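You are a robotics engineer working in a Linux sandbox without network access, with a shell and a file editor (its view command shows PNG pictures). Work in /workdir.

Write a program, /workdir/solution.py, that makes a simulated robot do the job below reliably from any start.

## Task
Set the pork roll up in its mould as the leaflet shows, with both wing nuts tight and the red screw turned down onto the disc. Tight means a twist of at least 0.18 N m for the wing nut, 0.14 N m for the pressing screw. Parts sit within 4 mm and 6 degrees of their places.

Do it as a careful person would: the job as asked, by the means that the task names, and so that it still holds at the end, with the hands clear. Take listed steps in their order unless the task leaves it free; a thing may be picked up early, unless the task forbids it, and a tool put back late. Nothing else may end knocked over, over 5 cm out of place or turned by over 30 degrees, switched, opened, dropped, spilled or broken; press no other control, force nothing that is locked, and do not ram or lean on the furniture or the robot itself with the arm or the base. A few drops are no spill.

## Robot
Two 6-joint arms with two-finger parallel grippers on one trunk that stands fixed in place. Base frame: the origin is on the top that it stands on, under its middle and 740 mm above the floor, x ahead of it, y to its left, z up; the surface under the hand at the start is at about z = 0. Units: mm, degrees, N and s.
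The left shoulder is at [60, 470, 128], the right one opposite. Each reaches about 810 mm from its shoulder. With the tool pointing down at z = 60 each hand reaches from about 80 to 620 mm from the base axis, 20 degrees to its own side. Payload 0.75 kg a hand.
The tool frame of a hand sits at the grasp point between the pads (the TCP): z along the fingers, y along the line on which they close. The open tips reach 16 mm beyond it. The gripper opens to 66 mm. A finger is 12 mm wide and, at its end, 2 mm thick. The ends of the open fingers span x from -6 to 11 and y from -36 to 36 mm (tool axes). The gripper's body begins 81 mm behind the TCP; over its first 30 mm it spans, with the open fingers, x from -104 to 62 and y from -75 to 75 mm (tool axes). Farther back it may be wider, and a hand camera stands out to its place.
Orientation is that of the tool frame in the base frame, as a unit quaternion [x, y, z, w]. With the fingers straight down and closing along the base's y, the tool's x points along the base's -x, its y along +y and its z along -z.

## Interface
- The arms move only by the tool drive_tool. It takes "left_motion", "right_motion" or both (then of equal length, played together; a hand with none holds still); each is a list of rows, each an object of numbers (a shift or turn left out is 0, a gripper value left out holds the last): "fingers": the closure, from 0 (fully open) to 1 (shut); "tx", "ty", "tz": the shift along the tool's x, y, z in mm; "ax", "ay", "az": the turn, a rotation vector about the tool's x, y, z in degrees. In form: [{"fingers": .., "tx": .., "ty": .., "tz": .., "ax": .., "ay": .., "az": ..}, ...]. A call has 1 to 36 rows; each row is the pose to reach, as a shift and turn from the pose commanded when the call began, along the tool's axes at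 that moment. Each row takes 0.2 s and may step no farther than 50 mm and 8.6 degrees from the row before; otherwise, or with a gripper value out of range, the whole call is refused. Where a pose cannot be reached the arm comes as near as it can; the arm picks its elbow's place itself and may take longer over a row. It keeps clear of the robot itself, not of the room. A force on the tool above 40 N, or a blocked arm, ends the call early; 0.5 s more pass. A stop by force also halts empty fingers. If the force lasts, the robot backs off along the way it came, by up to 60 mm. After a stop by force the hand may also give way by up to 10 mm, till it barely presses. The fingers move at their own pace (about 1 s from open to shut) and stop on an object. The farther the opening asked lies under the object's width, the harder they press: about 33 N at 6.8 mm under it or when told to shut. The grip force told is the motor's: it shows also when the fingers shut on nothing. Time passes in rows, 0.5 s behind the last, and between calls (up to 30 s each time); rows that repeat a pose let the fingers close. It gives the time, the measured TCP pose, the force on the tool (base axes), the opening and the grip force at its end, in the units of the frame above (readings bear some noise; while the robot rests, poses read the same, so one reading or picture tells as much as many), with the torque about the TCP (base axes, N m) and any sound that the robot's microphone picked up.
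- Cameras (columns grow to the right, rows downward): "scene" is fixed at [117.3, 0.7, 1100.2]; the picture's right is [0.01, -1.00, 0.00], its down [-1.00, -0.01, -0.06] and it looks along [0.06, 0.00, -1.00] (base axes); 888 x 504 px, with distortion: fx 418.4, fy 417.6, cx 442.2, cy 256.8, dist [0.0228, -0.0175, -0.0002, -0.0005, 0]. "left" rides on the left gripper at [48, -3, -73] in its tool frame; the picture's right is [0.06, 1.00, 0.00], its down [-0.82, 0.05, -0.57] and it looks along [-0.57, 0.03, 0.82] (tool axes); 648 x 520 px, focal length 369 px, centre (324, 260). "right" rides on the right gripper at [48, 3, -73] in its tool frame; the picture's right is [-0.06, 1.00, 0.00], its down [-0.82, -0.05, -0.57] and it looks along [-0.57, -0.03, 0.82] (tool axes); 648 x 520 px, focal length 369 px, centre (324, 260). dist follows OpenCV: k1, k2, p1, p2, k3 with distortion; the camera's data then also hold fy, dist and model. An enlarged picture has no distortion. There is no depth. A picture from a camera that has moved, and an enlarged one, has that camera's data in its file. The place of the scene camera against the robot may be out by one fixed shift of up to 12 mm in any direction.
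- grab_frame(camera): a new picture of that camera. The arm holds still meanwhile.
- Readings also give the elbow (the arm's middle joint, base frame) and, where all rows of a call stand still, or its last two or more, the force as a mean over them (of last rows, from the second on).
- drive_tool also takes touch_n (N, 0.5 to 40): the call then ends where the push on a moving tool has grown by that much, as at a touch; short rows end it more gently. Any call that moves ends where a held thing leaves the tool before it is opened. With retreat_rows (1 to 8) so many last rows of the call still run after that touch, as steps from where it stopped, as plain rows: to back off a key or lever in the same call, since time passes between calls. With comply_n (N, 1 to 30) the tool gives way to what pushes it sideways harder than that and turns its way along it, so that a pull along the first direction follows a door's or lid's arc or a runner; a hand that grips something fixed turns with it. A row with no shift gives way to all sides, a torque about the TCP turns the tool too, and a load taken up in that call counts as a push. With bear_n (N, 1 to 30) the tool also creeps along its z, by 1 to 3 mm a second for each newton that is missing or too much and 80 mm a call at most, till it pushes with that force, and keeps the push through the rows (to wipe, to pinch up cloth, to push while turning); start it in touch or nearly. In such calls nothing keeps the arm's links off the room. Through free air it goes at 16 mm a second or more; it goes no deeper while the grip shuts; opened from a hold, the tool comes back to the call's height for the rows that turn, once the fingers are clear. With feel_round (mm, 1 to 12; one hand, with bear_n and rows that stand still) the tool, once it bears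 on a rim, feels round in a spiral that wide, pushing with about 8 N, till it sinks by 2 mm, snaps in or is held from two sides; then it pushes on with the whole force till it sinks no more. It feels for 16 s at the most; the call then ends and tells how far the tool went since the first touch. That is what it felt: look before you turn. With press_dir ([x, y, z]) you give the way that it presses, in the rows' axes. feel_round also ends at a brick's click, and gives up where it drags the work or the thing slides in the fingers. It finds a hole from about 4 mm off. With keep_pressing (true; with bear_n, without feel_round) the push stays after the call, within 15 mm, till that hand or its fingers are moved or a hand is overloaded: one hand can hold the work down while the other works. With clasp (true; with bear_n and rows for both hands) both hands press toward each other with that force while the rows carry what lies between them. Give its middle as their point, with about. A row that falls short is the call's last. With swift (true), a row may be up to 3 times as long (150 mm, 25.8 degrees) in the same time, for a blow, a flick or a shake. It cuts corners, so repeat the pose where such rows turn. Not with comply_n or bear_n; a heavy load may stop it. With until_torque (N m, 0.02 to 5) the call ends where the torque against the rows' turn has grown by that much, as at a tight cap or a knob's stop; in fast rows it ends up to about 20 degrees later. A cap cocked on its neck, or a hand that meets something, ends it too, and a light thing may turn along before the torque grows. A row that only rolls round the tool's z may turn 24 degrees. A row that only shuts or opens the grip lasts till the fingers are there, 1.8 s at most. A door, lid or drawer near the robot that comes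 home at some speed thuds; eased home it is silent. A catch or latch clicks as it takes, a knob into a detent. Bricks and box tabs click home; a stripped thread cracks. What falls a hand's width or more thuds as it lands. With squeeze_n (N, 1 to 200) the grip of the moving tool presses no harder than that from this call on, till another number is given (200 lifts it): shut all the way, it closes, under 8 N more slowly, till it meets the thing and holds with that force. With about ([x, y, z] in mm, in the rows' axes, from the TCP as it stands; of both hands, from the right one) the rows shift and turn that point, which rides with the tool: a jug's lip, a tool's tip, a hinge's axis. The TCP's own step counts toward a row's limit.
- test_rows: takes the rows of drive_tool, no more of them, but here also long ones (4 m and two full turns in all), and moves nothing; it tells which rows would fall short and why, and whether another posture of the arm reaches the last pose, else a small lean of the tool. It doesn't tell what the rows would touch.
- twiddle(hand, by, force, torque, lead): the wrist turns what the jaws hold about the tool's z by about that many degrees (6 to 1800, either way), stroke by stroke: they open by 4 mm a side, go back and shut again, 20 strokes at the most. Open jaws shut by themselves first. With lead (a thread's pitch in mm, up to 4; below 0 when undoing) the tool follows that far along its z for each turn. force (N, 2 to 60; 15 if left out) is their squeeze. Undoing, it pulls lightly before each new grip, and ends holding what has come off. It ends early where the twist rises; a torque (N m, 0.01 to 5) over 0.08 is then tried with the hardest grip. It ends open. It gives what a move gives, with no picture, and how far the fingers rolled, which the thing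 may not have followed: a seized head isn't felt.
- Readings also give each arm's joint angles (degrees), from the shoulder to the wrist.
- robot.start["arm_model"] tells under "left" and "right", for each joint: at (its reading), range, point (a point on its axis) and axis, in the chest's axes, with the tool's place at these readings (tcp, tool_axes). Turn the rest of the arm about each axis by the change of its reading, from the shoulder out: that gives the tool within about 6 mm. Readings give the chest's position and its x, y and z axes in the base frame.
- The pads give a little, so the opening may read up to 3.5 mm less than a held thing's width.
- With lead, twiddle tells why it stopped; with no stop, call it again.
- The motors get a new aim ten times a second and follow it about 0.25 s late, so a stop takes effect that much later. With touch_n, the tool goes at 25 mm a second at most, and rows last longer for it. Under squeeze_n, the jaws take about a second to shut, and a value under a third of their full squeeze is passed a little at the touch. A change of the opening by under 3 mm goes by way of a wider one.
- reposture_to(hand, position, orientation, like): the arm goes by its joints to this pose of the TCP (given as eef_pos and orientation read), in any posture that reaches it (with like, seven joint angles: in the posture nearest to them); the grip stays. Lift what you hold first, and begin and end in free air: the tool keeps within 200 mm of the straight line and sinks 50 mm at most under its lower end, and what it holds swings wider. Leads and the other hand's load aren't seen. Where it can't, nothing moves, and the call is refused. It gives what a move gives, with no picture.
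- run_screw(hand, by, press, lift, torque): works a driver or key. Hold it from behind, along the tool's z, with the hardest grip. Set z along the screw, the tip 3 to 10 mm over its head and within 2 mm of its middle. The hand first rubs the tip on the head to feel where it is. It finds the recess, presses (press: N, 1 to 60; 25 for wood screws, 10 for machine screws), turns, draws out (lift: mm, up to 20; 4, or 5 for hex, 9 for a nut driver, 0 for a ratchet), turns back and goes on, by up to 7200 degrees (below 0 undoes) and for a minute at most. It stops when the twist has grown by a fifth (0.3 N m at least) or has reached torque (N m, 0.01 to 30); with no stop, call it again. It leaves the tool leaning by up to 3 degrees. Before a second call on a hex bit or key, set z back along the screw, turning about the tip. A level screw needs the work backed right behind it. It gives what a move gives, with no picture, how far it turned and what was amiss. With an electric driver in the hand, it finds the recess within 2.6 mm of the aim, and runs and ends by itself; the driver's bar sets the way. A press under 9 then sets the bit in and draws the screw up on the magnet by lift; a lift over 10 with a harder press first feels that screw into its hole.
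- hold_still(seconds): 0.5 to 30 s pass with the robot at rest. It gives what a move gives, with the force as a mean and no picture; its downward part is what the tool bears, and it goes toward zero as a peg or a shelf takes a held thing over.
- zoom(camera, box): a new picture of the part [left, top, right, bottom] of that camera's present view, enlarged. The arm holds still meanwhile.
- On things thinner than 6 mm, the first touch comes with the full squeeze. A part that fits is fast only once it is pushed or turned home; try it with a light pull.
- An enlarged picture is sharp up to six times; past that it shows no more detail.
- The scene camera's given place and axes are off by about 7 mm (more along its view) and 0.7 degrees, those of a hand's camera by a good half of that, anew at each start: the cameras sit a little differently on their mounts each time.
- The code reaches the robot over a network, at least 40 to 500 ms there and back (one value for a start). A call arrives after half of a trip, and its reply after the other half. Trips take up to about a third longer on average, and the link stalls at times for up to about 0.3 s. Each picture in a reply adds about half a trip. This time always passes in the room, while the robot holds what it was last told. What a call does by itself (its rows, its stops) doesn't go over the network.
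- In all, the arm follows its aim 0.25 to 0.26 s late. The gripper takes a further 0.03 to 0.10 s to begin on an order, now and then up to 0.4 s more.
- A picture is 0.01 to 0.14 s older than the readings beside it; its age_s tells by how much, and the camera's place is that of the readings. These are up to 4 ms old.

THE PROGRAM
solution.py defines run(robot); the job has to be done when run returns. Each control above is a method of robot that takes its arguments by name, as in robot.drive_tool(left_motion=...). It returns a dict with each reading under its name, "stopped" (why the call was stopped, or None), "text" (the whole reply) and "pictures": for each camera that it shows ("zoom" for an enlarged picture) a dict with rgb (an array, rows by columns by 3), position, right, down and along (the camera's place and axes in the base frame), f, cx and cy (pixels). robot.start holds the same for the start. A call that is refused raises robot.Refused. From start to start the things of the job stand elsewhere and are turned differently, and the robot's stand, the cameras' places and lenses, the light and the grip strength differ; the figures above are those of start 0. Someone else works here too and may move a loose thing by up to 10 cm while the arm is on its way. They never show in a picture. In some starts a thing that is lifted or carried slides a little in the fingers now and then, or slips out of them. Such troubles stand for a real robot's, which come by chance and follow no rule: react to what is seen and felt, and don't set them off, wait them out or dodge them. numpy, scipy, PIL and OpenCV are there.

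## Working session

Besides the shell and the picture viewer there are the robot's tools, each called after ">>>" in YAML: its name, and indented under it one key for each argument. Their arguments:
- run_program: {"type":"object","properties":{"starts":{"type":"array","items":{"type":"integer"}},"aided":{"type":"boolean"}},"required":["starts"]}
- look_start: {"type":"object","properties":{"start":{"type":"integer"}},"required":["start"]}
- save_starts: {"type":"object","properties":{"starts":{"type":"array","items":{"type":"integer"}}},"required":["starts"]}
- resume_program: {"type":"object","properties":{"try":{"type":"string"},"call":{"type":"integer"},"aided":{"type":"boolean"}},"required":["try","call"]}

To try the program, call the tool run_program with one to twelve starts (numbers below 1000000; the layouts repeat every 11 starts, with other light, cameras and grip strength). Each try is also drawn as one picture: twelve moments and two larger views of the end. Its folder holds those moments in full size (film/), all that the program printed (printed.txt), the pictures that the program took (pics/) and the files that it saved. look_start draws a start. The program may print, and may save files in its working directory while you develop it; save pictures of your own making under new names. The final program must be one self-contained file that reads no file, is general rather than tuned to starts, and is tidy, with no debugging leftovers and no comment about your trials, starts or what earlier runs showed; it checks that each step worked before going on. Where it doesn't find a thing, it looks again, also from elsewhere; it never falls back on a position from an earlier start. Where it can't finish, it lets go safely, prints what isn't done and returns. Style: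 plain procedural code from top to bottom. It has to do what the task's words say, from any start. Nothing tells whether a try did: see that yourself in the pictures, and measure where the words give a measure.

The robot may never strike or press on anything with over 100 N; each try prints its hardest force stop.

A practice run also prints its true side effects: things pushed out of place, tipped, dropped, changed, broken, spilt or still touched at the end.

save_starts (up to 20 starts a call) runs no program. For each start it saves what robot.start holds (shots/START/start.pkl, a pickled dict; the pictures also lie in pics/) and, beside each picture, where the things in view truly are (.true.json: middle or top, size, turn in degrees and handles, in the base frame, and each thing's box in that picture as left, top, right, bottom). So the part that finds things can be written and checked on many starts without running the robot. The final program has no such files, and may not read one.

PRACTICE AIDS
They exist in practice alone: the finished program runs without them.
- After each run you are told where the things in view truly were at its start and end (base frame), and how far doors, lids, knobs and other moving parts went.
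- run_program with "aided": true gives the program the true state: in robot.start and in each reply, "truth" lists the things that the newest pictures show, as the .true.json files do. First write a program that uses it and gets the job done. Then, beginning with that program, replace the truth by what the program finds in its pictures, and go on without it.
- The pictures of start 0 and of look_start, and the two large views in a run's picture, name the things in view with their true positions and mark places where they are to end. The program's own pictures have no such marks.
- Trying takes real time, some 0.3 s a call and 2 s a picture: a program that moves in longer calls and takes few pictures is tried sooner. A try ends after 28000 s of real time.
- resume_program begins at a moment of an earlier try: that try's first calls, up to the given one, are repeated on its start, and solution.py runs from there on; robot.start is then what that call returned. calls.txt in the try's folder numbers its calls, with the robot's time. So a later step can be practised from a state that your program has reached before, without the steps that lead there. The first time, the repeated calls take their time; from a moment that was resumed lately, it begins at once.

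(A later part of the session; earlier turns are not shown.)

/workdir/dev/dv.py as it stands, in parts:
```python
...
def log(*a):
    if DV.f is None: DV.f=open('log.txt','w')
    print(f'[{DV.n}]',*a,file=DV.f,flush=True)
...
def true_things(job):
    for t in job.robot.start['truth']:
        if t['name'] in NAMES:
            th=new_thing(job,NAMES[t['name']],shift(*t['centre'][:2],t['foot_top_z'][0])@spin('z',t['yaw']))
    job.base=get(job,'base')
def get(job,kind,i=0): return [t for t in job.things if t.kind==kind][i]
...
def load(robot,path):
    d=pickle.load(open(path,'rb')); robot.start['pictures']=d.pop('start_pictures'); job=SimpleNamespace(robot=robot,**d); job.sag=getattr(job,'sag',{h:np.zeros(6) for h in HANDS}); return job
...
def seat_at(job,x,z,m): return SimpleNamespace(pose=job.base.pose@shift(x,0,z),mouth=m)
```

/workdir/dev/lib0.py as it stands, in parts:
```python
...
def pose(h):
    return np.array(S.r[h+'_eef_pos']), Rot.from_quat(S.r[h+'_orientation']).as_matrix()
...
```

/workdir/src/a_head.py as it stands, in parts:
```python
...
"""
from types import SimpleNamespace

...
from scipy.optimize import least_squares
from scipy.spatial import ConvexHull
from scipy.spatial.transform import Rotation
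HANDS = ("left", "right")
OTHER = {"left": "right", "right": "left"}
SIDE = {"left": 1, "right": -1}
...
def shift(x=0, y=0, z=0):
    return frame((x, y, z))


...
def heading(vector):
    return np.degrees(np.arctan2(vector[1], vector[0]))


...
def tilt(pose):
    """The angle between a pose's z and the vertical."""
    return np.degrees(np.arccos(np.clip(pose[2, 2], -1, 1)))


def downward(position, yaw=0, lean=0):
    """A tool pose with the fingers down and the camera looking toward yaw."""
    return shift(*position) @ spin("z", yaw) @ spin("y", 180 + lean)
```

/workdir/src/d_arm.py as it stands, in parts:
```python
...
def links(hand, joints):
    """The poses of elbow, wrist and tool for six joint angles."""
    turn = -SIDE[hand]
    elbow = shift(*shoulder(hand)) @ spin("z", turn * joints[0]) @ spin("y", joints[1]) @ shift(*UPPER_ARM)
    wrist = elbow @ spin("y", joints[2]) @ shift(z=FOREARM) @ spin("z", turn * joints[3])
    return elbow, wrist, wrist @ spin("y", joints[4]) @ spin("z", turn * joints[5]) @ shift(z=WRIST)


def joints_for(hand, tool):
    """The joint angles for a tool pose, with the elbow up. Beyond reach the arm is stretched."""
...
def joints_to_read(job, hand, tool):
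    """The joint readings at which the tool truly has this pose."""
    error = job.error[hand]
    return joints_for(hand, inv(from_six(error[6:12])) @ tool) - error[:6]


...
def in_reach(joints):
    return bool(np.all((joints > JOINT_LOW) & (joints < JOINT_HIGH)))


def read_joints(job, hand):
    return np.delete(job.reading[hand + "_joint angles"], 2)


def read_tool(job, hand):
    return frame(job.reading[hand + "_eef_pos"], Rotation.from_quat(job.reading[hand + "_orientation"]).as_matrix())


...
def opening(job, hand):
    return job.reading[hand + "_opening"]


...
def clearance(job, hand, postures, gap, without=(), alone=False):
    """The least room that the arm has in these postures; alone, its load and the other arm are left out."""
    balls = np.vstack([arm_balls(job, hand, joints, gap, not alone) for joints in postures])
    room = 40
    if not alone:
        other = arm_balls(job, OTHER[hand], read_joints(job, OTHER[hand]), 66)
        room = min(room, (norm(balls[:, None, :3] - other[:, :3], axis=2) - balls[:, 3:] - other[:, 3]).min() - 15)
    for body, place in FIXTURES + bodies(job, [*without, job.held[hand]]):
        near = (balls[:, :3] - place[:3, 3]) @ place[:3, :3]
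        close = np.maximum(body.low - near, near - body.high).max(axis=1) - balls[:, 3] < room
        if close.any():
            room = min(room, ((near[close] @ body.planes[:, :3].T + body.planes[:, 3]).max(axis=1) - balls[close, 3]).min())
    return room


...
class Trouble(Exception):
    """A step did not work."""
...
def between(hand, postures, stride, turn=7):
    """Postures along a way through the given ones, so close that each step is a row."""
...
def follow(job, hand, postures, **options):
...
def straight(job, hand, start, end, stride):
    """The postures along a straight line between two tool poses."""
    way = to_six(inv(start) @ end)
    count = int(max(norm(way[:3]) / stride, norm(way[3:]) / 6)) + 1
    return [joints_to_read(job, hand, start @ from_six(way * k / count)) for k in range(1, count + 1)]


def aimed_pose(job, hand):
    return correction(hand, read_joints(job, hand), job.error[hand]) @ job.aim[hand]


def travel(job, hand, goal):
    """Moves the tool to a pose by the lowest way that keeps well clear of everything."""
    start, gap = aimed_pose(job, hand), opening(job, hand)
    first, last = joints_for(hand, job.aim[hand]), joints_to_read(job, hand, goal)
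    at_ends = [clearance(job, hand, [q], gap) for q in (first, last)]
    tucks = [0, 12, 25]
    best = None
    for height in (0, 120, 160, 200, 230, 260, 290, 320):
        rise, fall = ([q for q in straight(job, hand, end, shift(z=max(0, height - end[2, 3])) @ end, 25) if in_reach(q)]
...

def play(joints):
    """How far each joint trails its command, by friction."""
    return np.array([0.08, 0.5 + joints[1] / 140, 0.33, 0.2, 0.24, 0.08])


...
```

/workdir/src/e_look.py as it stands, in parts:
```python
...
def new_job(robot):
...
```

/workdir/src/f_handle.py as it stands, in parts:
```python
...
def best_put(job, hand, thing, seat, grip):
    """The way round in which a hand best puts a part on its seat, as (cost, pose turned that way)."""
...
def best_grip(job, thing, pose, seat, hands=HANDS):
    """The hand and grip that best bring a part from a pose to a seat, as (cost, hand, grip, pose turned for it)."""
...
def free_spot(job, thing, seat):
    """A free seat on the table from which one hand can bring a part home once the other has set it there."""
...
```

```bash
cd /workdir; cat src/f_handle.py src/g_take.py dev/dv.py solution.py; ls dev runs
```

```text
# ---------------------------------------------------------------- choosing grips

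def grip_of(height, top, width, gap, pad, leans):
    """How a part is gripped: the fingertips' height and its own over its foot, its width between the fingers,
    the opening for coming and going, the place along the tool's x that meets its axis, and the leans allowed."""
    return SimpleNamespace(height=height, top=top, width=width, gap=gap, pad=pad, leans=leans)


LEANS = (0, -8, 8, -15, 15, -22, -30)
GRIPS = {"tube": grip_of(90, 110, 59, 66, 3.4, LEANS), "roll": grip_of(87, 100, 50, 66, 3.4, LEANS),
         "disc": grip_of(13, 27, 18, 32, 3.4, LEANS), "crossbar": grip_of(2, 10, 28, 50, 3.4, LEANS),
         "nut": grip_of(2.5, 24, 18, 48, 2.5, (0,)), "screw": grip_of(58, 72, 14.5, 40, 2.5, (0, -12, -20, -27, -34))}
THREADED = ("nut", "screw")
ANY_WAY, TWO_WAYS = range(0, 360, 15), (0, 180)


def grip_pose(kind, lean=0):
    """The tool's pose in the frame of a part that it holds."""
    return downward((0, 0, GRIPS[kind].height), 0, lean) @ shift(-GRIPS[kind].pad, 0, -TIP)


def strain(job, hand, thing, poses):
    """How awkward these tool poses are for an arm at work on a thing: near its joints' ends or near other things."""
    postures = np.array([joints_to_read(job, hand, pose) for pose in poses])
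    if not in_reach(postures):
        return np.inf
    room = clearance(job, hand, postures, GRIPS[thing.kind].gap, [thing], alone=True)
    near_ends = np.maximum(0, 15 - np.minimum(postures - JOINT_LOW, JOINT_HIGH - postures))[:, :5].max()
    return np.inf if room < 2 else max(0, 15 - room) ** 2 / 10 + near_ends + abs(postures[:, 3:]).max(axis=0) @ (0.05, 0, 0.01)


def sweep(job, hand, pose, grip):
    """How far a hand with this grip can turn a part clockwise from its pose."""
    for angle in range(0, 340, 5):
        if not in_reach(joints_to_read(job, hand, pose @ spin("z", -angle - 8) @ grip)):
            break
    return angle


def best_pick(job, hand, thing, pose, grip):
    """The way round in which a hand best takes a part that stands at a pose, as (cost, pose turned that way)."""
    over = GRIPS[thing.kind].top - GRIPS[thing.kind].height
    poses = [pose @ spin("z", turn) for turn in (ANY_WAY if thing.kind in ROUND else TWO_WAYS)]
    return min(((strain(job, hand, thing, [shift(z=rise) @ p @ grip for rise in (0, over + 35)]), p) for p in poses), key=cost)


def best_put(job, hand, thing, seat, grip):
    """The way round in which a hand best puts a part on its seat, as (cost, pose turned that way)."""
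    options = []
    for turn in TWO_WAYS if thing.kind == "crossbar" else ANY_WAY:
        pose = seat.pose @ spin("z", turn)
        awkward = strain(job, hand, thing, [shift(z=rise) @ pose @ grip for rise in (0, seat.mouth + 14)])
        if thing.kind in THREADED and seat.mouth and awkward < np.inf:
            angle = sweep(job, hand, pose, grip)
            awkward += np.inf if angle < 60 else 5000 / angle
        options.append((awkward, pose))
    return min(options, key=cost)


def cost(option):
    return option[0]


def best_grip(job, thing, pose, seat, hands=HANDS):
    """The hand and grip that best bring a part from a pose to a seat, as (cost, hand, grip, pose turned for it)."""
    best = np.inf, None, None, None
    for hand in hands:
        for lean in GRIPS[thing.kind].leans if seat.mouth else LEANS:
            grip = grip_pose(thing.kind, lean)
            if abs(lean) / 4 < best[0]:
                taking, turned_pose = best_pick(job, hand, thing, pose, grip)
                if taking < best[0]:
                    best = min(best, (abs(lean) / 4 + taking + best_put(job, hand, thing, seat, grip)[0], hand, grip, turned_pose), key=cost)
    return best


def free_spot(job, thing, seat):
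    """A free seat on the table from which one hand can bring a part home once the other has set it there."""
    others = np.vstack([carried(place, body.corners)[:, :2] for body, place in FIXTURES + bodies(job, [thing])])
    places = [np.array([x, y]) for x in range(110, 421, 30) for y in range(-270, 271, 30)]
    places = [p for p in places if norm(others - p, axis=1).min() > FOOTPRINTS[thing.kind][2] + 45
              and (abs(carried(inv(job.base.pose), [*p, 0])[:2]) > (130, 100)).any()]
    options = []
    for place in sorted(places, key=lambda p: sum(norm(p - shoulder(hand)[:2]) ** 4 for hand in HANDS))[:25]:
        stop = SimpleNamespace(pose=shift(*place) @ spin("z", 90), mouth=0)
        onward = best_grip(job, thing, stop.pose, seat)
        if onward[0] < np.inf:
            options.append((onward[0] + best_grip(job, thing, thing.pose, stop, [OTHER[onward[1]]])[0], stop, OTHER[onward[1]]))
        if sum(option[0] < np.inf for option in options) == 4:
            break
    if not options or min(options, key=cost)[0] == np.inf:
        raise Trouble(f"no hand can bring the {thing.kind} to its place")
    return min(options, key=cost)[1:]


# ---------------------------------------------------------------- taking

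def turned_like(kind, pose, like):
    """The pose of a symmetric part, turned about its axis to lie as much as it can like another."""
    angle = heading((inv(pose) @ like)[:3, 0])
    return pose @ spin("z", angle if kind in ROUND else 180 * round(angle / 180))


def measure(job, hand, thing):
    """Measures from a hand's camera where a part stands. Gives how far off it was, or None if it is not in view."""
    view, screens, before = look(job, hand), bodies(job, [t for t in job.things if not t.fitted]), thing.pose
    results = [fit_standing(view, thing.kind, before, screens)]
    if results[0].share < 0.85:
        match = spot(job, view, thing, before[:2, 3] - 140, before[:2, 3] + 140)
        results += [match[1]] if match else []
    result = max(results, key=lambda r: r.share)
    note(job, "measure", thing, view, result, screens)
    if result.share < 0.5:
        return None
    set_place(job, thing, turned_like(thing.kind, result.pose, before))
    return norm(corners_of(thing) - corners_of(thing, before), axis=1).max()


def holds(job, hand, kind):
    return -4.5 < opening(job, hand) - GRIPS[kind].width < 2


def measure_in_hand(job, hand):
    """Measures anew how the held part sits in the fingers."""
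    thing = job.held[hand]
    if not holds(job, hand, thing.kind):
        raise Trouble(f"the {thing.kind} is not in the fingers")
    view, form = look(job, hand), SHAPES[thing.kind]
    pose, pivot = view.tool @ thing.in_hand, inv(thing.in_hand) @ shift(3, 0, TIP - 3)
    doubt = [1.5, 1, 1.5, 0.5, 1.5, 0.01 if thing.kind in ROUND else 1]
    kept = fit([view], form, pose, [0.01] * 6, [], (2,))
    result = fit([view], form, pose, doubt, [], (7, 5, 3, 2), pivot)
    note(job, f"in hand (kept {kept.share:.2f})", thing, view, result, [], pose @ pivot, pivot)
    if result.share > max(0.55, kept.share + 0.05):
        thing.in_hand = inv(view.tool) @ result.pose
    return view


def take(job, hand, thing, grip):
    """Grips a part that stands on the table and lifts it. Tells whether it still stood where it was thought to."""
    how = GRIPS[thing.kind]
    over = how.top - how.height
    set_fingers(job, hand, how.gap)
    travel(job, hand, shift(z=over + 35) @ thing.pose @ grip)
    off = measure(job, hand, thing)
    if off is None:
        search(job, thing)
    if off is None or off > 15:
        return False
    settle(job, hand, shift(z=over + 6) @ thing.pose @ grip, 1.5)
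    off = measure(job, hand, thing)
    if off is None or off > 5:
        return False
    settle(job, hand, shift(z=over + 3) @ thing.pose @ grip, 1)
    settle(job, hand, thing.pose @ grip, 1.2, tries=3)
    set_fingers(job, hand, 0)
    state(job, hand, thing.pose @ grip, "shut")
    thing.in_hand, job.held[hand] = inv(tool_pose(job, hand)) @ thing.pose, thing
    measure_in_hand(job, hand)
    glide(job, hand, shift(z=50 if thing.kind == "screw" else 25) @ tool_pose(job, hand), 6)
    measure_in_hand(job, hand)
    return True


# ---------------------------------------------------------------- putting

FEELS = [(0, 0), (0, 0)] + [(r * np.cos(a), r * np.sin(a)) for r in (1.2, 2.2) for a in np.radians([0, 180, 90, 270])]


def held_pose(job, hand):
    return tool_pose(job, hand) @ job.held[hand].in_hand


def release(job, hand, pose):
    """Lets go of the held part, which comes to rest at a pose, and draws the fingers up clear of it."""
    thing, how = job.held[hand], GRIPS[job.held[hand].kind]
    set_fingers(job, hand, how.gap)
    thing.pose, job.held[hand] = pose, None
    settle(job, hand, shift(z=how.top - how.height + 25) @ tool_pose(job, hand), 10, tries=2)


def lower(job, hand, pose, mouth):
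    """Lowers the held part through the mouth above its seat. Tells whether it went in."""
    in_hand = job.held[hand].in_hand
    left = settle(job, hand, shift(z=mouth + 3) @ pose @ inv(in_hand), 0.6, in_hand[:3, 3])
    state(job, hand, shift(z=mouth + 3) @ pose @ inv(in_hand), f"settled {left:.1f}")
    for depth in sorted({max(0, mouth - 8), 0}, reverse=True):
        glide(job, hand, shift(z=depth - 3) @ pose @ inv(in_hand), 2 if depth >= mouth - 8 else 5, touching=True)
        state(job, hand, shift(z=depth) @ pose @ inv(in_hand), "lowered")
        if held_pose(job, hand)[2, 3] > pose[2, 3] + depth + 3.5:
            return False
    return True


def put(job, hand, seat):
    """Brings the held part onto its seat; a threaded one is started on its thread. Gives its pose there."""
    thing = job.held[hand]
    awkward, pose = best_put(job, hand, thing, seat, inv(thing.in_hand))
    if awkward == np.inf:
        raise Trouble(f"the {hand} hand cannot reach the place of the {thing.kind}")
    travel(job, hand, shift(z=seat.mouth + 14) @ pose @ inv(thing.in_hand))
    for feel in FEELS:
        view = measure_in_hand(job, hand)
        check_base(job, hand, view)
        if lower(job, hand, shift(*feel) @ pose, seat.mouth) and not (seat.mouth and thing.kind in THREADED and not start_thread(job, hand, pose)):
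            return held_pose(job, hand)
        glide(job, hand, shift(z=seat.mouth + 8) @ pose @ inv(thing.in_hand), touching=True)
    raise Trouble(f"the {thing.kind} does not go into its place")


def turn_held(job, hand, pose, angle, press, step=8, **options):
    """Turns the held part clockwise about the axis of a pose, pressing it down. Gives the reason if it stopped early."""
    thing = job.held[hand]
    way = [joints_to_read(job, hand, shift(z=-press - PITCH[thing.kind] * a / 360) @ pose @ spin("z", -a) @ inv(thing.in_hand))
           for a in np.linspace(0, angle, int(abs(angle) / step) + 2)[1:]]
    return lead_along(job, hand, way, True, **options)


PITCH = {"nut": 1.25, "screw": 2}


def start_thread(job, hand, pose):
    """Turns the held part onto its thread and tries it with a light pull. Tells whether it is fast."""
    thing = job.held[hand]
    angle = sweep(job, hand, pose, inv(thing.in_hand))
    stopped = turn_held(job, hand, pose, angle, 4)
    state(job, hand, None, f"turned {angle} {held_pose(job, hand)[:3, 3]}")
    if stopped:
        raise Trouble(f"the {hand} hand was stopped: {stopped}")
    rest = tool_pose(job, hand)
    glide(job, hand, shift(z=9) @ rest, touching=True)
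    risen = tool_pose(job, hand)[2, 3] - rest[2, 3]
    state(job, hand, rest, "pulled")
    if risen < 3:
        glide(job, hand, rest, touching=True)
    return risen < 3


def bring(job, thing, seat):
    """Takes a part from the table to a seat, by way of a free spot if no one hand reaches both. Gives the hand that holds it there."""
    for _ in range(6):
        awkward, hand, grip, pose = best_grip(job, thing, thing.pose, seat)
        stop = None
        if awkward == np.inf:
            stop, hand = free_spot(job, thing, seat)
            awkward, hand, grip, pose = best_grip(job, thing, thing.pose, stop, [hand])
        log("plan", thing.kind, hand, round(awkward), "lean", round(180 - tilt(grip)), stop and stop.pose[:2, 3])
        thing.pose = pose
        park(job, OTHER[hand])
        if take(job, hand, thing, grip):
            pose = put(job, hand, stop or seat)
            if not stop:
                return hand
            release(job, hand, turned_like(thing.kind, stop.pose, pose))
    raise Trouble(f"the {thing.kind} could not be picked up")


import glob,pickle,time,os,sys
FILES=sorted(glob.glob('/workdir/src/*.py'))
FILES=[f for f in FILES if not f.endswith('b2_parts.py')]; FILES.insert(2,'/workdir/src/b2_parts.py')
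def source(): return ''.join(open(f).read() for f in FILES)
for f in FILES: exec(compile(open(f).read(),f,'exec'))
np.set_printoptions(precision=2, suppress=True, linewidth=200)
NAMES={'mould base':'base','mould tube':'tube','wrapped pork roll':'roll','pressing disc':'disc','mould crossbar':'crossbar','wing nut':'nut','pressing screw':'screw','screw block':'block'}
DV=SimpleNamespace(n=0,f=None,views=[],t0=time.time())
def log(*a):
    if DV.f is None: DV.f=open('log.txt','w')
    print(f'[{DV.n}]',*a,file=DV.f,flush=True)
def draw(view,form,pose,screens=(),k=1.0,crop=None,img=None):
    if img is None: img=cv2.resize(np.clip(view.image,0,255).astype(np.uint8),None,fx=k,fy=k,interpolation=cv2.INTER_CUBIC)
    rows=visible_edges(view,form,pose,screens)
    if len(rows):
        u,n=edge_pixels(view,pose,rows); d,f=nearest_edges(view,u,n,rows[:,6:],2)
        for p,ok in zip(u,f&(abs(d)<1.2)): cv2.circle(img,tuple(int(v) for v in np.round((p*k-.5)*4)),5,(255,0,255) if ok else (0,255,255),-1,cv2.LINE_AA,2)
        if crop:
            c=(u.min(0)+u.max(0))/2*k; x,y=int(max(0,min(img.shape[1]-crop,c[0]-crop/2))),int(max(0,min(img.shape[0]-crop,c[1]-crop/2))); img=img[y:y+crop,x:x+crop]
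    return img
_call=call
def call(job,control,**a):
    r=_call(job,control,**a); DV.n+=1
    if r.get('stopped'): log('STOP',control,r['stopped'])
    for k in r:
        if 'sound' in k or 'heard' in k: log('SOUND',k,r[k])
    if r.get('pictures'): DV.truth=r.get('truth'); DV.pic=list(r['pictures'].values())[0]
    return r
_look=look
def look(job,*a,**k):
    v=_look(job,*a,**k); v.n=DV.n; v.truth=getattr(DV,'truth',None)
    os.makedirs('views',exist_ok=True); pickle.dump({**vars(v),'image':DV.pic['rgb'],'things':[(t.kind,t.pose) for t in job.things]},open(f'views/{DV.n:04d}.pkl','wb'))
    return v
def load_view(f):
    v=SimpleNamespace(**pickle.load(open(f,'rb'))); v.image=cv2.GaussianBlur(v.image.astype(np.float32),(0,0),.8); return v
def true_things(job):
    for t in job.robot.start['truth']:
        if t['name'] in NAMES:
            th=new_thing(job,NAMES[t['name']],shift(*t['centre'][:2],t['foot_top_z'][0])@spin('z',t['yaw']))
    job.base=get(job,'base')
def get(job,kind,i=0): return [t for t in job.things if t.kind==kind][i]
def save(job,name):
    pickle.dump({k:v for k,v in vars(job).items() if k!='robot'}|{'start_pictures':job.robot.start.get('pictures')},open(name+'.pkl','wb')); log('SAVED',name)
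def load(robot,path):
    d=pickle.load(open(path,'rb')); robot.start['pictures']=d.pop('start_pictures'); job=SimpleNamespace(robot=robot,**d); job.sag=getattr(job,'sag',{h:np.zeros(6) for h in HANDS}); return job
from PIL import Image
def note(job,what,thing,view,result,screens,ref=None,pivot=np.eye(4)):
    ref=thing.pose if ref is None else ref
    log(what,thing.kind,'view',view.n,'share %.2f'%result.share,result.count,'moved',to_six(inv(ref)@result.pose@pivot),'at',result.pose[:3,3],'tilt %.2f'%tilt(result.pose))
    os.makedirs('fits',exist_ok=True); Image.fromarray(draw(view,SHAPES[thing.kind],result.pose,screens)).save(f'fits/{view.n:04d}_{thing.kind}.png')
def state(job,h,goal=None,tag=''):
    r=job.reading; T=tool_pose(job,h)
    log(tag,h,'pos',T[:3,3],'' if goal is None else f'off {T[:3,3]-goal[:3,3]} {to_six(inv(goal)@T)[3:]}','F',np.array(r[h+'_wrist_force']),'T',np.array(r[h+'_ft_torque']),'open',r[h+'_opening'],r[h+'_grasp_force'],'q6',read_joints(job,h)[5])
def snap(job,cam,name,points=None,most=3):
    v=look(job,cam,points,most=most); os.makedirs('fits',exist_ok=True); Image.fromarray(DV.pic['rgb']).save(f'fits/{v.n:04d}_{name}.png'); 
    if DV.truth: log('truth',[(NAMES[t['name']],t['centre'],t['yaw'],t['tilt']) for t in DV.truth if t['name'] in NAMES and abs(t['centre'][0]-240)<10 and abs(t['centre'][1])<100 and 'base' not in t['name']])
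    return v
def tr(job,h,names=('wing nut',),near=(240,40),rad=90):
    call(job,'grab_frame',camera='scene' if h is None else h)
    return [(t['name'][-5:],t['centre'],t['yaw'],t['tilt']) for t in DV.truth or [] if t['name'] in names and norm(np.subtract(t['centre'][:2],near))<rad]
def check_base(job,hand,v):
    th=job.held[hand]; scr=bodies(job,[job.base,th])+[(b,v.tool@th.in_hand) for b in SHAPES[th.kind].solids]
    r=fit([v],SHAPES['base'],job.base.pose,[1.5,1.5,1,.2,.2,.3],scr,(5,3,2)); c=(v.tool@th.in_hand)[:3,3]
    log('base check %.2f'%r.share,r.count,carried(r.pose@inv(job.base.pose),c)-c)
def seat_at(job,x,z,m): return SimpleNamespace(pose=job.base.pose@shift(x,0,z),mouth=m)
import sys; sys.path.insert(0,'/workdir/dev')
from dv import *
def run(robot):
    job=new_job(robot)
    job.base,job.block=new_thing(job,'base'),new_thing(job,'block')
    parts=[new_thing(job,k) for k in ('tube','roll','disc','crossbar','nut','nut','screw')]
    for h in HANDS: park(job,h)
    log('missing',survey(job,[job.base]+parts)); job.base.fitted=True
    job.base.pose=shift(*job.base.pose[:2,3])@spin('z',heading(job.base.pose[:,0]))
    for h in HANDS[::-1]:
        park(job,OTHER[h]); calibrate(job,h)
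        if h=='right': anchor_to_robot(job,h)
        log(h,len(job.sightings[h]),job.error[h],job.base.pose[:3,3])
    save(job,'cal')
    for th,(z,m,zz) in zip(parts,((15,7,15),(38,87,15),(115,10,115),(147,19,147))):
        h=bring(job,th,seat_at(job,0,z,m)); release(job,h,turned_like(th.kind,job.base.pose@shift(z=zz),held_pose(job,h))); th.fitted=True
        snap(job,h,'after'); save(job,th.kind)
    th=min(parts[4:6],key=lambda t:t.pose[1,3]); x=56 if job.base.pose[1,0]<0 else -56
    h=bring(job,th,seat_at(job,x,165,1)); save(job,'nut')
    try: call(job,'drive_tool',**{h+'_motion':[{'az':-20,'tx':.8,'tz':.2},{}]}); log('roll with shift ok')
    except robot.Refused as e: log(e)
    save(job,'nut')
dev:
D.pkl
__pycache__
dv.py
ex1.py
kin0.py
lib0.py
obs.pkl
obs2.pkl
sheet.py
t1.py
t10.py
t11.py
t12.py
t13.py
t14.py
t15.py
t16.py
t2.py
t3.py
t4.py
t5.py
t6.py
t7.py
t8.py
t9.py
vis0.py

runs:
002_start0
003_start0
004_start0
005_start0
006_start0
006_start4
006_start6
007_start0
008_start0
008_start4
008_start6
009_start1
010_start1
011_start4
012_start0
013_start0
014_start0
014_start1
014_start13
015_start0
015_start1
016_start0
017_start0
017_start1
017_start10
017_start11
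017_start2
017_start3
017_start4
017_start5
017_start6
017_start7
017_start8
017_start9
018_start4
```

View /workdir/start0/pics/000_scene.png

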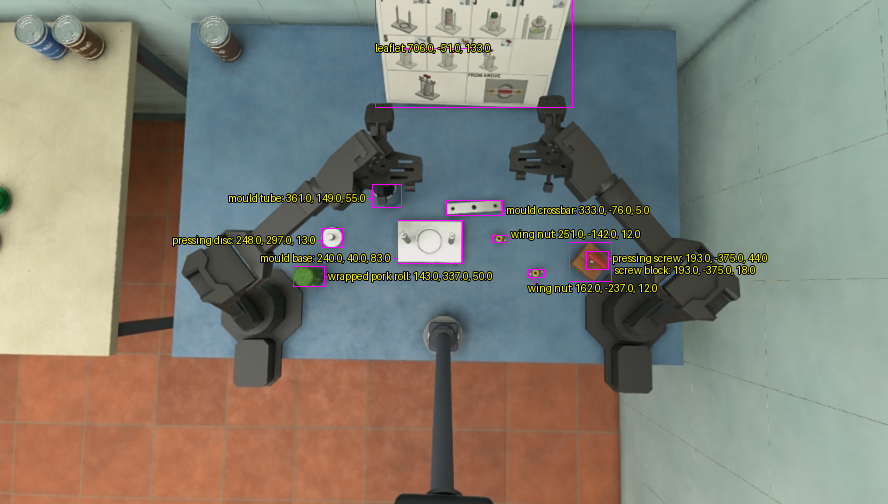

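```bash
cd /workdir; ls runs/018_start4; tail -12 runs/018_start4/log.txt | cut -c1-260; cat dev/t16.py; tail -5 runs/018_start4/calls.txt | cut -c1-300
```

```text
cal.pkl
calls.txt
film
film.png
fits
log.txt
pics
printed.txt
solution.py
views
[42] sight base view 36 share 0.83 412 moved [ 0.83  0.05 -0.11  0.06 -0.17 -0.04] at [238.87 -59.39  -0.11] tilt 0.18
[42] sight base view 38 share 1.00 425 moved [ 0.01 -0.22  0.16  0.05  0.05 -0.1 ] at [238.59 -58.56   0.16] tilt 0.07
[42] sight base view 40 share 0.95 380 moved [ 0.29  0.11 -0.51 -0.05 -0.05  0.02] at [238.93 -58.84  -0.51] tilt 0.06
[42] sight base view 42 share 0.94 400 moved [ 0.01  0.16 -0.03  0.    0.01 -0.03] at [238.97 -58.57  -0.03] tilt 0.01
[42] left 7 [-0.53  0.17  0.03  0.99 -0.14  0.29 -4.66  1.6  -1.1   0.33 -0.25  0.2  -1.88  0.25 -0.93 -0.32  0.23  0.  ] [238.82 -58.56   0.  ]
[42] SAVED cal
[42] plan tube left 2 lean 8 None
[45] measure tube view 45 share 0.95 205 moved [-1.02 -0.65  0.59  0.01 -0.    0.  ] at [344.26 160.68   0.55] tilt 0.01
[48] measure tube view 48 share 0.92 238 moved [-0.19  0.43  0.15  0.01  0.    0.  ] at [344.43 161.11   0.7 ] tilt 0.02
[53] shut left pos [346.37 158.13 107.8 ] off [ 1.19 -2.17  0.49] [ 0.26 -0.46  0.01] F [ 2.  -1.2 -1.2] T [-0.13 -0.05  0.03] open 57.6 21.0 q6 1.1
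[54] in hand (kept 0.35) tube view 54 share 0.58 263 moved [-1.14  0.13  1.09 -0.22 -0.01  0.  ] at [345.69 160.53  -0.21] tilt 0.24
[56] in hand (kept 0.48) tube view 56 share 0.61 262 moved [ 0.5   0.11 -0.4  -0.49  0.66  0.  ] at [345.65 161.56  24.02] tilt 0.81
from dv import *
SEATS={'tube':(0,15,8),'roll':(0,37,87),'disc':(0,115,10),'crossbar':(0,147,19),'nut':(56,165,1),'screw':(0,155,2)}
for s in map(int,sys.argv[1:]):
    st=pickle.load(open(f'/workdir/shots/{s}/start.pkl','rb')); st['truth']=pickle.load(open(f'/workdir/runs/017_start{s}/truth.pkl','rb'))
    job=new_job(SimpleNamespace(start=st)); true_things(job); out=[]; t0=time.time()
    nuts=sorted([t for t in job.things if t.kind=='nut'],key=lambda t:t.pose[1,3])
    for th,sx in [(get(job,k),1) for k in('tube','roll','disc','crossbar')]+[(nuts[0],1),(nuts[1],-1),(get(job,'screw'),1)]:
        x,z,m=SEATS[th.kind]; seat=SimpleNamespace(pose=job.base.pose@shift(x*sx,0,z),mouth=m)
        c,h,g,p=best_grip(job,th,th.pose,seat); txt=''
        if c==np.inf:
            try:
                stop,h0=free_spot(job,th,seat); c0,_,g0,_=best_grip(job,th,th.pose,stop,[h0]); th.pose=stop.pose
                txt=f'via {stop.pose[:2,3]} {c0:.0f} lean {180-tilt(g0):.0f} '; c,h,g,p=best_grip(job,th,th.pose,seat)
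            except Trouble as e: out.append(f'{th.kind} FAIL'); continue
        q=best_put(job,h,th,seat,g)[1]
        out.append(f'{th.kind[:4]} {txt}{h[0]} {c:.0f} L{np.degrees(np.arcsin(-g[0,2])):.0f}'+(f' sw{sweep(job,h,q,g)}' if th.kind=='screw' else ''))
        th.pose=job.base.pose@shift(x*sx,0,{'roll':15,'nut':157}.get(th.kind,z))
    print(s,' | '.join(out),'%.0fs'%(time.time()-t0))
52 130.7 s drive_tool
53 132.0 s drive_tool
54 132.1 s grab_frame
55 134.2 s drive_tool
56 134.3 s grab_frame
```

```bash
cd /workdir; cat > dev/t17.py <<'E'
from dv import *
job=load(SimpleNamespace(start={}),'/workdir/runs/018_start4/cal.pkl')
print([(t.kind,t.pose[:3,3],round(heading(t.pose[:,0]))) for t in job.things])
th=get(job,'tube'); seat=seat_at(job,0,15,7)
c,h,g,p=best_grip(job,th,th.pose,seat); print(c,h,180-tilt(g))
th.in_hand=inv(g); job.held[h]=th
c,q=best_put(job,h,th,seat,g); print(c,heading(q[:,0]))
for z in (0,21,50,80,110,140,170,200,230):
    T=shift(z=z)@q@g; j=joints_to_read(job,h,T); print(z,j,in_reach(j),clearance(job,h,[j],58))
print()
for z in (25,50,80,110,140,170,200,230):
    T=shift(z=z)@p@g; j=joints_to_read(job,h,T); print(z,j,in_reach(j),clearance(job,h,[j],58))
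print(read_joints(job,'right'))
E
cd dev; python3 t17.py
```

```text
[('base', array([238.82, -58.56,   0.  ]), -90), ('block', array([ 315.48, -455.38,    0.  ]), 0), ('tube', array([345.44, 160.41,  -0.05]), 0), ('roll', array([143.17, 251.22,  -0.05]), 0), ('disc', array([135.53, 353.3 ,   0.31]), 0), ('crossbar', array([ 130.38, -204.14,    0.15]), -70), ('nut', array([ 200.71, -355.11,    0.  ]), -82), ('nut', array([ 339.31, -204.68,   -0.01]), -82), ('screw', array([ 315.48, -455.38,    8.01]), 64)]
2.2786754198029375 left 7.999999999999972
0.2257289711492451 -59.62630338294271
0 [71.83 38.49 52.23 -2.25 81.15 11.32] True -5.999999999999645
21 [71.82 38.59 48.04 -2.24 85.24 11.21] True 15.000000000000021
50 [71.8  39.66 40.55 -2.23 91.66 11.06] True 19.022559999999796
80 [ 71.78  43.04  28.42  -2.25 100.4   10.85] True 19.022560000000006
110 [ 71.76  49.02  11.28  -2.32 111.55  10.57] False 13.131814584851188
140 [ 71.74  46.64  11.28  -2.34 113.94  10.49] False 2.1456907329067008
170 [ 71.72  44.37  11.28  -2.36 116.21  10.41] False -2.680874112675667
200 [ 71.7   42.21  11.28  -2.38 118.36  10.34] False 15.026372996215002
230 [ 71.68  40.17  11.28  -2.41 120.41  10.26] False 32.26195887518452

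25 [47.38  9.95 96.23 -0.79 65.7   1.31] True 40
50 [47.35  8.79 92.89 -0.79 70.19  1.3 ] True 40
80 [47.32  7.88 88.32 -0.8  75.68  1.29] True 40
110 [47.29  7.5  83.08 -0.79 81.3   1.28] True 40
140 [47.26  7.72 77.05 -0.79 87.1   1.27] True 40
170 [47.23  8.6  70.07 -0.79 93.2   1.26] True 40
200 [47.19 10.31 61.81 -0.78 99.76  1.25] True 40
230 [ 47.16  13.18  51.54  -0.77 107.16   1.25] True 40
[-1.1 -9.4 95.7  1.  94.6 -3.8]
```

```bash
cd /workdir; python3 - <<'E'
import re
s=open('src/d_arm.py').read()
a=s.index('def travel('); b=s.index('def play(')
new='''def way_out(job, hand, end, aside, height):
    """The postures that lead up from a pose to a height; at the mould they first lead aside between its posts."""
    at_mould = aside and norm((end - job.base.pose)[:2, 3]) < 90
    corner = shift(*aside * job.base.pose[:3, 1]) @ end if at_mould else end
    way = straight(job, hand, end, corner, 25) + straight(job, hand, corner, shift(z=max(0, height - end[2, 3])) @ corner, 25)
    return [joints for joints in way if in_reach(joints)]


def plan_way(job, hand, goal):
    """The postures along the lowest way to a pose that keeps well clear of everything."""
    start, gap = aimed_pose(job, hand), opening(job, hand)
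    first, last = joints_for(hand, job.aim[hand]), joints_to_read(job, hand, goal)
    ends = [(pose[:3, 3], clearance(job, hand, [joints], gap)) for pose, joints in ((start, first), (goal, last))]
    best = -12, None
    for aside, height, tuck in product((0, 110, -110) if job.base.fitted else (0,), (0, 120, 160, 200, 230, 260, 290, 320), (0, 12, 25)):
        rise, fall = [first] + way_out(job, hand, start, aside, height), way_out(job, hand, goal, aside, height)[::-1] + [last]
        middle = (rise[-1] + fall[0]) / 2 + np.array([0, -1, 1, 0, 0, 0]) * tuck
        if tuck and not in_reach(middle):
            continue
        way, spare = between(hand, rise + [middle] * (tuck > 0) + fall, 25 if job.held[hand] else 40), np.inf
        for joints in way:
            point = links(hand, joints + job.error[hand][:6])[2][:3, 3]
            needed = min(20, *(room + norm(point - end) / 5 - 3 for end, room in ends))
            spare = min(spare, clearance(job, hand, [joints], gap) - needed)
            if spare <= best[0]:
                break
        else:
            best = spare, way
        if best[0] >= 0:
            break
    if best[1] is None:
        raise Trouble(f"the {hand} hand has no clear way")
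    log("way", hand, "spare %.1f" % best[0], aside, height, tuck, len(best[1]))
    return best[1]


def travel(job, hand, goal):
    way = plan_way(job, hand, goal)
    stopped = follow(job, hand, way[1:])
    if stopped:
        raise Trouble(f"the {hand} hand was stopped on its way: {stopped}")
    sense = np.tanh((way[-1] - way[max(-3, -len(way))]) / 0.5)
    job.sag[hand] = joints_for(hand, job.aim[hand]) - joints_for(hand, read_tool(job, hand)) - 0.7 * sense * play(way[-1])


'''
open('src/d_arm.py','w').write(s[:a]+new+s[b:])
s=open('src/a_head.py').read().replace('from types import','from itertools import product\nfrom types import')
open('src/a_head.py','w').write(s)
E
cat > dev/t18.py <<'E'
# offline check of all travels for the layouts
import dv
from dv import *
LOG=[]
dv.log=lambda *a: LOG.append(a)
SEATS={'tube':(0,15,7),'roll':(0,38,87),'disc':(0,115,10),'crossbar':(0,147,19),'nut':(56,165,1),'screw':(0,155,2)}
def place(job,h,T,gap):
    job.aim[h]=T; j=joints_for(h,T); job.reading={**job.reading,h+'_joint angles':np.insert(j,2,0),h+'_eef_pos':T[:3,3],h+'_orientation':Rotation.from_matrix(T[:3,:3]).as_quat(),h+'_opening':gap}
def go(job,h,T,tag):
    t=time.time()
    try:
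        plan_way(job,h,T); l=LOG[-1]
        if float(l[2][6:])<0 or l[3]: out.append(f'{tag}{h[0]}:{l[2][6:]}/{l[3]}')
    except Trouble: out.append(f'{tag}{h[0]}:FAIL')
    place(job,h,T,opening(job,h))
def carry(job,h,th,g,p,seat):
    how=GRIPS[th.kind]; over=how.top-how.height
    o=OTHER[h]; go(job,o,downward((370,470*SIDE[o],255)),'park')
    place(job,h,job.aim[h],how.gap); go(job,h,shift(z=over+35)@p@g,th.kind[:4]+'-to')
    place(job,h,shift(z=50 if th.kind=='screw' else 25)@p@g,how.width); job.held[h]=th; th.in_hand=inv(g)
    q=best_put(job,h,th,seat,g)[1]; go(job,h,shift(z=seat.mouth+14)@q@g,th.kind[:4]+'-put')
    job.held[h]=None; th.pose=q; place(job,h,shift(z=over+25)@q@g,how.gap)
for s in map(int,sys.argv[1:]):
    st=pickle.load(open(f'/workdir/shots/{s}/start.pkl','rb')); st['truth']=pickle.load(open(f'/workdir/runs/017_start{s}/truth.pkl','rb'))
    job=new_job(SimpleNamespace(start=st)); true_things(job); out=[]; t0=time.time(); job.base.fitted=True
    for h in HANDS: place(job,h,downward((370,470*SIDE[h],255)),66)
    nuts=sorted([t for t in job.things if t.kind=='nut'],key=lambda t:t.pose[1,3])
    for th,sx in [(get(job,k),1) for k in('tube','roll','disc','crossbar')]+[(nuts[0],1),(nuts[1],-1),(get(job,'screw'),1)]:
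        x,z,m=SEATS[th.kind]; seat=SimpleNamespace(pose=job.base.pose@shift(x*sx,0,z),mouth=m)
        c,h,g,p=best_grip(job,th,th.pose,seat)
        if c==np.inf:
            stop,h0=free_spot(job,th,seat); c0,_,g0,p0=best_grip(job,th,th.pose,stop,[h0]); carry(job,h0,th,g0,p0,stop)
            c,h,g,p=best_grip(job,th,th.pose,seat)
        carry(job,h,th,g,p,seat)
        th.pose=job.base.pose@shift(x*sx,0,{'roll':15,'nut':157}.get(th.kind,z))
    print(s,' '.join(out),'%.0fs'%(time.time()-t0),flush=True)
E
cd dev; (python3 t18.py 0 1 2 3 4 5 & python3 t18.py 6 7 8 9 10; wait)
```

```text
0 tube-putl:-1.0/-110 nut-putr:-0.7/-110 28s
6 tube-putl:-1.0/-110 nut-putr:-0.8/-110 nut-tol:FAIL nut-putl:-4.0/-110 32s
1 tube-putl:-1.0/-110 parkr:FAIL 28s
7 tube-putl:-1.0/-110 cros-putl:-0.8/-110 nut-putr:-3.7/-110 parkr:FAIL 46s
2 tube-putl:-1.0/-110 nut-tor:-4.4/-110 nut-putr:-5.5/-110 parkr:FAIL 41s
8 tube-putl:-1.0/-110 parkr:FAIL 26s
3 tube-putl:-1.0/-110 cros-putl:-0.3/-110 parkr:FAIL 26s
9 tube-putl:-1.0/-110 parkr:FAIL 26s
4 tube-putl:-5.0/-110 18s
10 tube-putl:-1.0/-110 parkr:FAIL 24s
5 tube-putl:-1.0/-110 parkr:FAIL 25s
```

```bash
cd /workdir/dev; sed -i 's/needed = min(20, /needed = min(16, /' ../src/d_arm.py; python3 - <<'E'
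import sys; sys.argv=['x']
exec(open('t18.py').read().split('for s in map')[0])
src=open('t18.py').read().split('for s in map')[1]
_go=go
def go(job,h,T,tag):
    S=job.aim[h]; j0=joints_for(h,S); 
    try: plan_way(job,h,T)
    except Trouble:
        print(tag,h,'from',S[:3,3],j0,'to',T[:3,3],joints_for(h,T),'room',clearance(job,h,[j0],opening(job,h)),clearance(job,h,[joints_for(h,T)],opening(job,h)))
        for hh in (0,160,260,320):
            w=between(h,[j0]+way_out(job,h,S,0,hh)+way_out(job,h,T,0,hh)[::-1]+[joints_for(h,T)],40); print(hh,[int(clearance(job,h,[q],opening(job,h))) for q in w])
    place(job,h,T,opening(job,h))
sys.argv=['x','1','6']
exec('for s in map'+src)
E
```

```text
park right from [110.   92.5  65.3] [84.92 48.75 44.19  0.   87.06 -5.08] to [ 370. -470.  255.] [ 0.   -9.3  95.23  0.   94.06  0.  ] room 23.99999999999997 40
0 [23, 23, 23, 3, -9, -21, -5, -5, -2, 17, 40, 40, 40, 40, 40, 40, 40, 40, 40, 40, 40, 40, 40, 40, 40, 40, 40, 40]
160 [23, 23, 32, 32, 22, 2, -10, 1, -5, 17, 37, 40, 40, 40, 40, 40, 40, 40, 40, 40, 40, 40, 40, 40, 40, 40, 40, 40]
260 [23, 23, 32, 32, 22, 2, -9, 1, -3, 17, 37, 40, 40, 40, 40, 40, 40, 40, 40, 40, 40, 40, 40, 40, 40, 40, 40, 40]
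320 [23, 23, 32, 32, 23, 5, -6, 7, 4, 16, 35, 40, 40, 40, 40, 40, 40, 40, 40, 40, 40, 40, 40, 40, 40, 40, 40, 40, 40, 40, 40]
1  16s
nut-to left from [370. 470. 255.] [-0.   -9.3  95.23 -0.   94.06 -0.  ] to [144.06 -94.68  75.3 ] [  81.53   51.02   37.98    0.     91.   -166.47] room 40 14.019212766823138
0 [40, 40, 40, 40, 40, 40, 40, 40, 40, 40, 40, 40, 40, 40, 40, 40, 40, 40, 40, 40, 40, 40, 40, 40, 40, 40, 40, 40, 40, 27, 14, 6, 4, -5, -15, -16, -6, 6, 14, 14, 14]
160 [40, 40, 40, 40, 40, 40, 40, 40, 40, 40, 40, 40, 40, 40, 40, 40, 40, 40, 40, 40, 40, 40, 40, 40, 40, 40, 40, 40, 40, 34, 19, 6, 7, -2, -12, -11, 0, 9, 19, 14, 14]
260 [40, 40, 40, 40, 40, 40, 40, 40, 40, 40, 40, 40, 40, 40, 40, 40, 40, 40, 40, 40, 40, 40, 40, 40, 40, 40, 40, 40, 40, 35, 19, 6, 10, -2, -12, -11, 0, 9, 21, 14, 14]
320 [40, 40, 40, 40, 40, 40, 40, 40, 40, 40, 40, 40, 40, 40, 40, 40, 40, 40, 40, 40, 40, 40, 40, 40, 40, 40, 40, 40, 40, 40, 40, 40, 22, 9, 11, -2, -11, -11, 0, 10, 22, 14, 14]
6  24s
```

```bash
cd /workdir; python3 - <<'E'
s=open('src/d_arm.py').read()
a=s.index('def way_out('); b=s.index('def travel(')
new='''SCATTER = np.array([(8, 0, 0, 0, 0, 0), (0, 14, 0, 0, -14, 0), (0, 0, 24, 0, -24, 0), (0, 0, 0, 0, 6, 0), (0, 0, 0, 0, 0, 35)])


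def shortest_way(lengths, is_free):
    """The stations on the shortest way from the first to the second whose legs are all free, or None."""
    for _ in range(1500):
        before, way = dijkstra(lengths, indices=1, return_predecessors=True)[1], [0]
        while way[-1] > 1 or len(way) == 1:
            way.append(before[way[-1]])
        if way[-1] < 0:
            return None
        barred = next((leg for leg in zip(way, way[1:]) if not is_free(*sorted(leg))), None)
        if barred is None:
            return way
        lengths[barred], lengths[barred[::-1]] = 0, 0
    return None


def plan_way(job, hand, goal):
    """The postures along a short and rather high way to a pose that keeps clear of everything."""
    start, gap, dice = aimed_pose(job, hand), opening(job, hand), np.random.default_rng(0)
    first, last = joints_for(hand, job.aim[hand]), joints_to_read(job, hand, goal)
    point = lambda joints: links(hand, joints + job.error[hand][:6])[2][:3, 3]
    ends = [(point(joints), clearance(job, hand, [joints], gap)) for joints in (first, last)]
    for margin, count in ((18, 60), (18, 250), (12, 400), (6, 400)):
        def is_clear(joints):
            needed = min(margin, *(room + norm(point(joints) - end) * margin / 90 - 3 for end, room in ends))
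            return clearance(job, hand, [joints], gap) > needed

        @cache
        def is_free(i, j):
            return all(is_clear(joints) for joints in dice.permutation(between(hand, [stations[i], stations[j]], 15)[1:-1]))

        stations = [joints_to_read(job, hand, shift(z=rise) @ end) for end in (start, goal) for rise in (30, 60, 100, 140, 180)]
        stations += list(first + dice.uniform(-0.1, 1.1, (count, 1)).clip(0, 1) * (last - first) + dice.normal(size=(count, 5)) @ SCATTER)
        stations = [first, last] + [q for q in stations if in_reach(q) and (abs(point(q)) < (470, 520, 330)).all() and is_clear(q)]
        points = np.array([(*point(q), 2 * q[5]) for q in stations])
        lows = np.maximum(0, 1 - points[:, 2] / 220)
        lengths = norm(points[:, None] - points, axis=2)
        way = shortest_way((lengths * (1 + 3 * (lows[:, None] + lows)) + 10) * (lengths < 1e9), is_free)
        if way:
            log("way", hand, margin, count, len(way), is_free.cache_info().misses)
            return between(hand, [stations[i] for i in way], 25 if job.held[hand] else 40)
    raise Trouble(f"the {hand} hand has no clear way")


'''
new=new.replace("(lengths * (1 + 3 * (lows[:, None] + lows)) + 10) * (lengths < 1e9)","lengths * (1 + 3 * (lows[:, None] + lows)) + 10")
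s=s[:a]+new+s[b:]
s=s.replace("""        room = min(room, (norm(balls[:, None, :3] - other[:, :3], axis=2) - balls[:, 3:] - other[:, 3]).min() - 15)
""","""        room = min(room, (balls[:, 2] - balls[:, 3]).min(),
                   (norm(balls[:, None, :3] - other[:, :3], axis=2) - balls[:, 3:] - other[:, 3]).min() - 15)
""").replace("alone, its load and the other arm are left out","alone, its load, the table and the other arm are left out")
open('src/d_arm.py','w').write(s)
s=open('src/a_head.py').read().replace('from itertools import product\n','from functools import cache\n').replace('from scipy.spatial import C','from scipy.sparse.csgraph import dijkstra\nfrom scipy.spatial import C')
open('src/a_head.py','w').write(s)
s=open('dev/t18.py').read().replace("""        if float(l[2][6:])<0 or l[3]: out.append(f'{tag}{h[0]}:{l[2][6:]}/{l[3]}')""","""        if l[3]>60 or time.time()-t>2: out.append(f'{tag}{h[0]}:{l[2:]}{time.time()-t:.0f}s')""")
open('dev/t18.py','w').write(s)
E
python3 --version; cd dev; export OMP_NUM_THREADS=1; (python3 t18.py 0 1 2 3 4 5 & python3 t18.py 6 7 8 9 10; wait)
```

```text
Python 3.13.15
0  16s
6 tube-putl:(18, 250, 4, 113)7s nut-tol:(18, 250, 4, 13)2s 19s
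1 tube-putl:(18, 250, 6, 53)4s 20s
7 tube-putl:(18, 60, 7, 144)3s 19s
2 tube-putl:(18, 60, 7, 124)3s 19s
8 tube-putl:(18, 60, 4, 104)2s 18s
9 tube-putl:(18, 60, 8, 126)2s 19s
3 roll-putl:(18, 60, 4, 42)2s 20s
4  15s
10 tube-putl:(18, 60, 7, 146)3s 22s
5 tube-putl:(18, 60, 7, 125)3s 19s
```

```bash
cd /workdir; cat runs/016_start0/solution.py | head -70; cut -c1-230 runs/016_start0/log.txt | tail -32
```

```text
exec(open('/workdir/dev/ex1.py').read())
def roll(job,h,by,dz=0,**o):
    n=int(np.ceil(abs(by)/23)); a=job.aim[h]
    return drive(job,h,[a@shift(z=dz*k/n)@spin('z',by*k/n) for k in range(1,n+1)],**o)
def run(robot):
    job=load(robot,'/workdir/runs/013_start0/nut_on.pkl'); h='right'
    state(job,h,None,'start'); log(tr(job,h))
    for i in range(4):
        roll(job,h,42); state(job,h,None,'rolled'); log(tr(job,h))
    for s in range(3):
        set_fingers(job,h,50); state(job,h,None,'open'); log(tr(job,h))
        roll(job,h,-180); state(job,h,None,'back'); log(tr(job,h))
        set_fingers(job,h,0); state(job,h,None,'shut'); log(tr(job,h))
        roll(job,h,180); state(job,h,None,'rolled'); log(tr(job,h))
    log(job.reading['text']); save(job,'nut2')
[23] [('g nut', [240.0, -16.0, 175.0], 95.0, 0)]
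[24] rolled right pos [240.67 -16.06 186.42]  F [3.2 6.  6.6] T [-0.12  0.2   0.02] open 16.5 32.8 q6 161.9
[25] [('g nut', [240.0, -16.0, 175.0], -82.0, 0)]
[26] open right pos [240.67 -15.96 186.52]  F [-2.2 -4.9 -2.2] T [ 0.2  -0.02  0.  ] open 49.5 0.1 q6 162.0
[27] [('g nut', [240.0, -16.0, 175.0], -82.0, 0)]
[28] back right pos [240.17 -16.86 186.83]  F [-1.8 -3.9 -2. ] T [ 0.18 -0.06  0.02] open 49.5 0.1 q6 -17.5
[29] [('g nut', [240.0, -16.0, 175.0], -82.0, 0)]
[30] shut right pos [240.27 -17.16 186.83]  F [-1.1 -0.3  0.2] T [ 0.12 -0.09 -0.02] open 16.4 33.4 q6 -17.6
[31] [('g nut', [240.0, -16.0, 175.0], -81.0, 0)]
[32] rolled right pos [240.87 -15.36 186.12]  F [3.4 8.5 3.5] T [-0.28  0.    0.06] open 15.7 32.8 q6 161.8
[33] [('g nut', [240.0, -16.0, 174.0], 108.0, 0)]
[33] clock: 356.4
left_eef_pos: [370.6, 474.1, 250.9]
left_orientation: [0.005, 1.0, 0.018, -0.012]
left_wrist_force: [0.3, -0.1, -0.6]
left_ft_torque: [0.01, 0.01, -0.02]
left_opening: 42.0
left_grasp_force: 0.1
left_joint angles: [0.6, -8.2, 0.0, 94.9, -2.1, 94.8, -0.1]
left_elbow: [75.1, 469.7, 433.1]
right_eef_pos: [240.2, -15.4, 188.1]
right_orientation: [0.729, 0.685, -0.005, -0.004]
right_wrist_force: [3.4, 8.5, 3.5]
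right_ft_torque: [-0.28, 0.0, 0.06]
right_opening: 15.7
right_grasp_force: 32.8
right_joint angles: [68.1, 27.3, 0.0, 58.7, 0.6, 94.2, 161.8]
right_elbow: [132.1, -294.0, 366.7]
right joints allow a turn about the tool's z of: [10.0, -330.0]
chest position: [-0.0, 0.0, 127.9]
chest axes: [[1.0, 0.0, 0.0], [0.0, 1.0, 0.0], [0.0, 0.0, 1.0]]
[33] SAVED nut2
```

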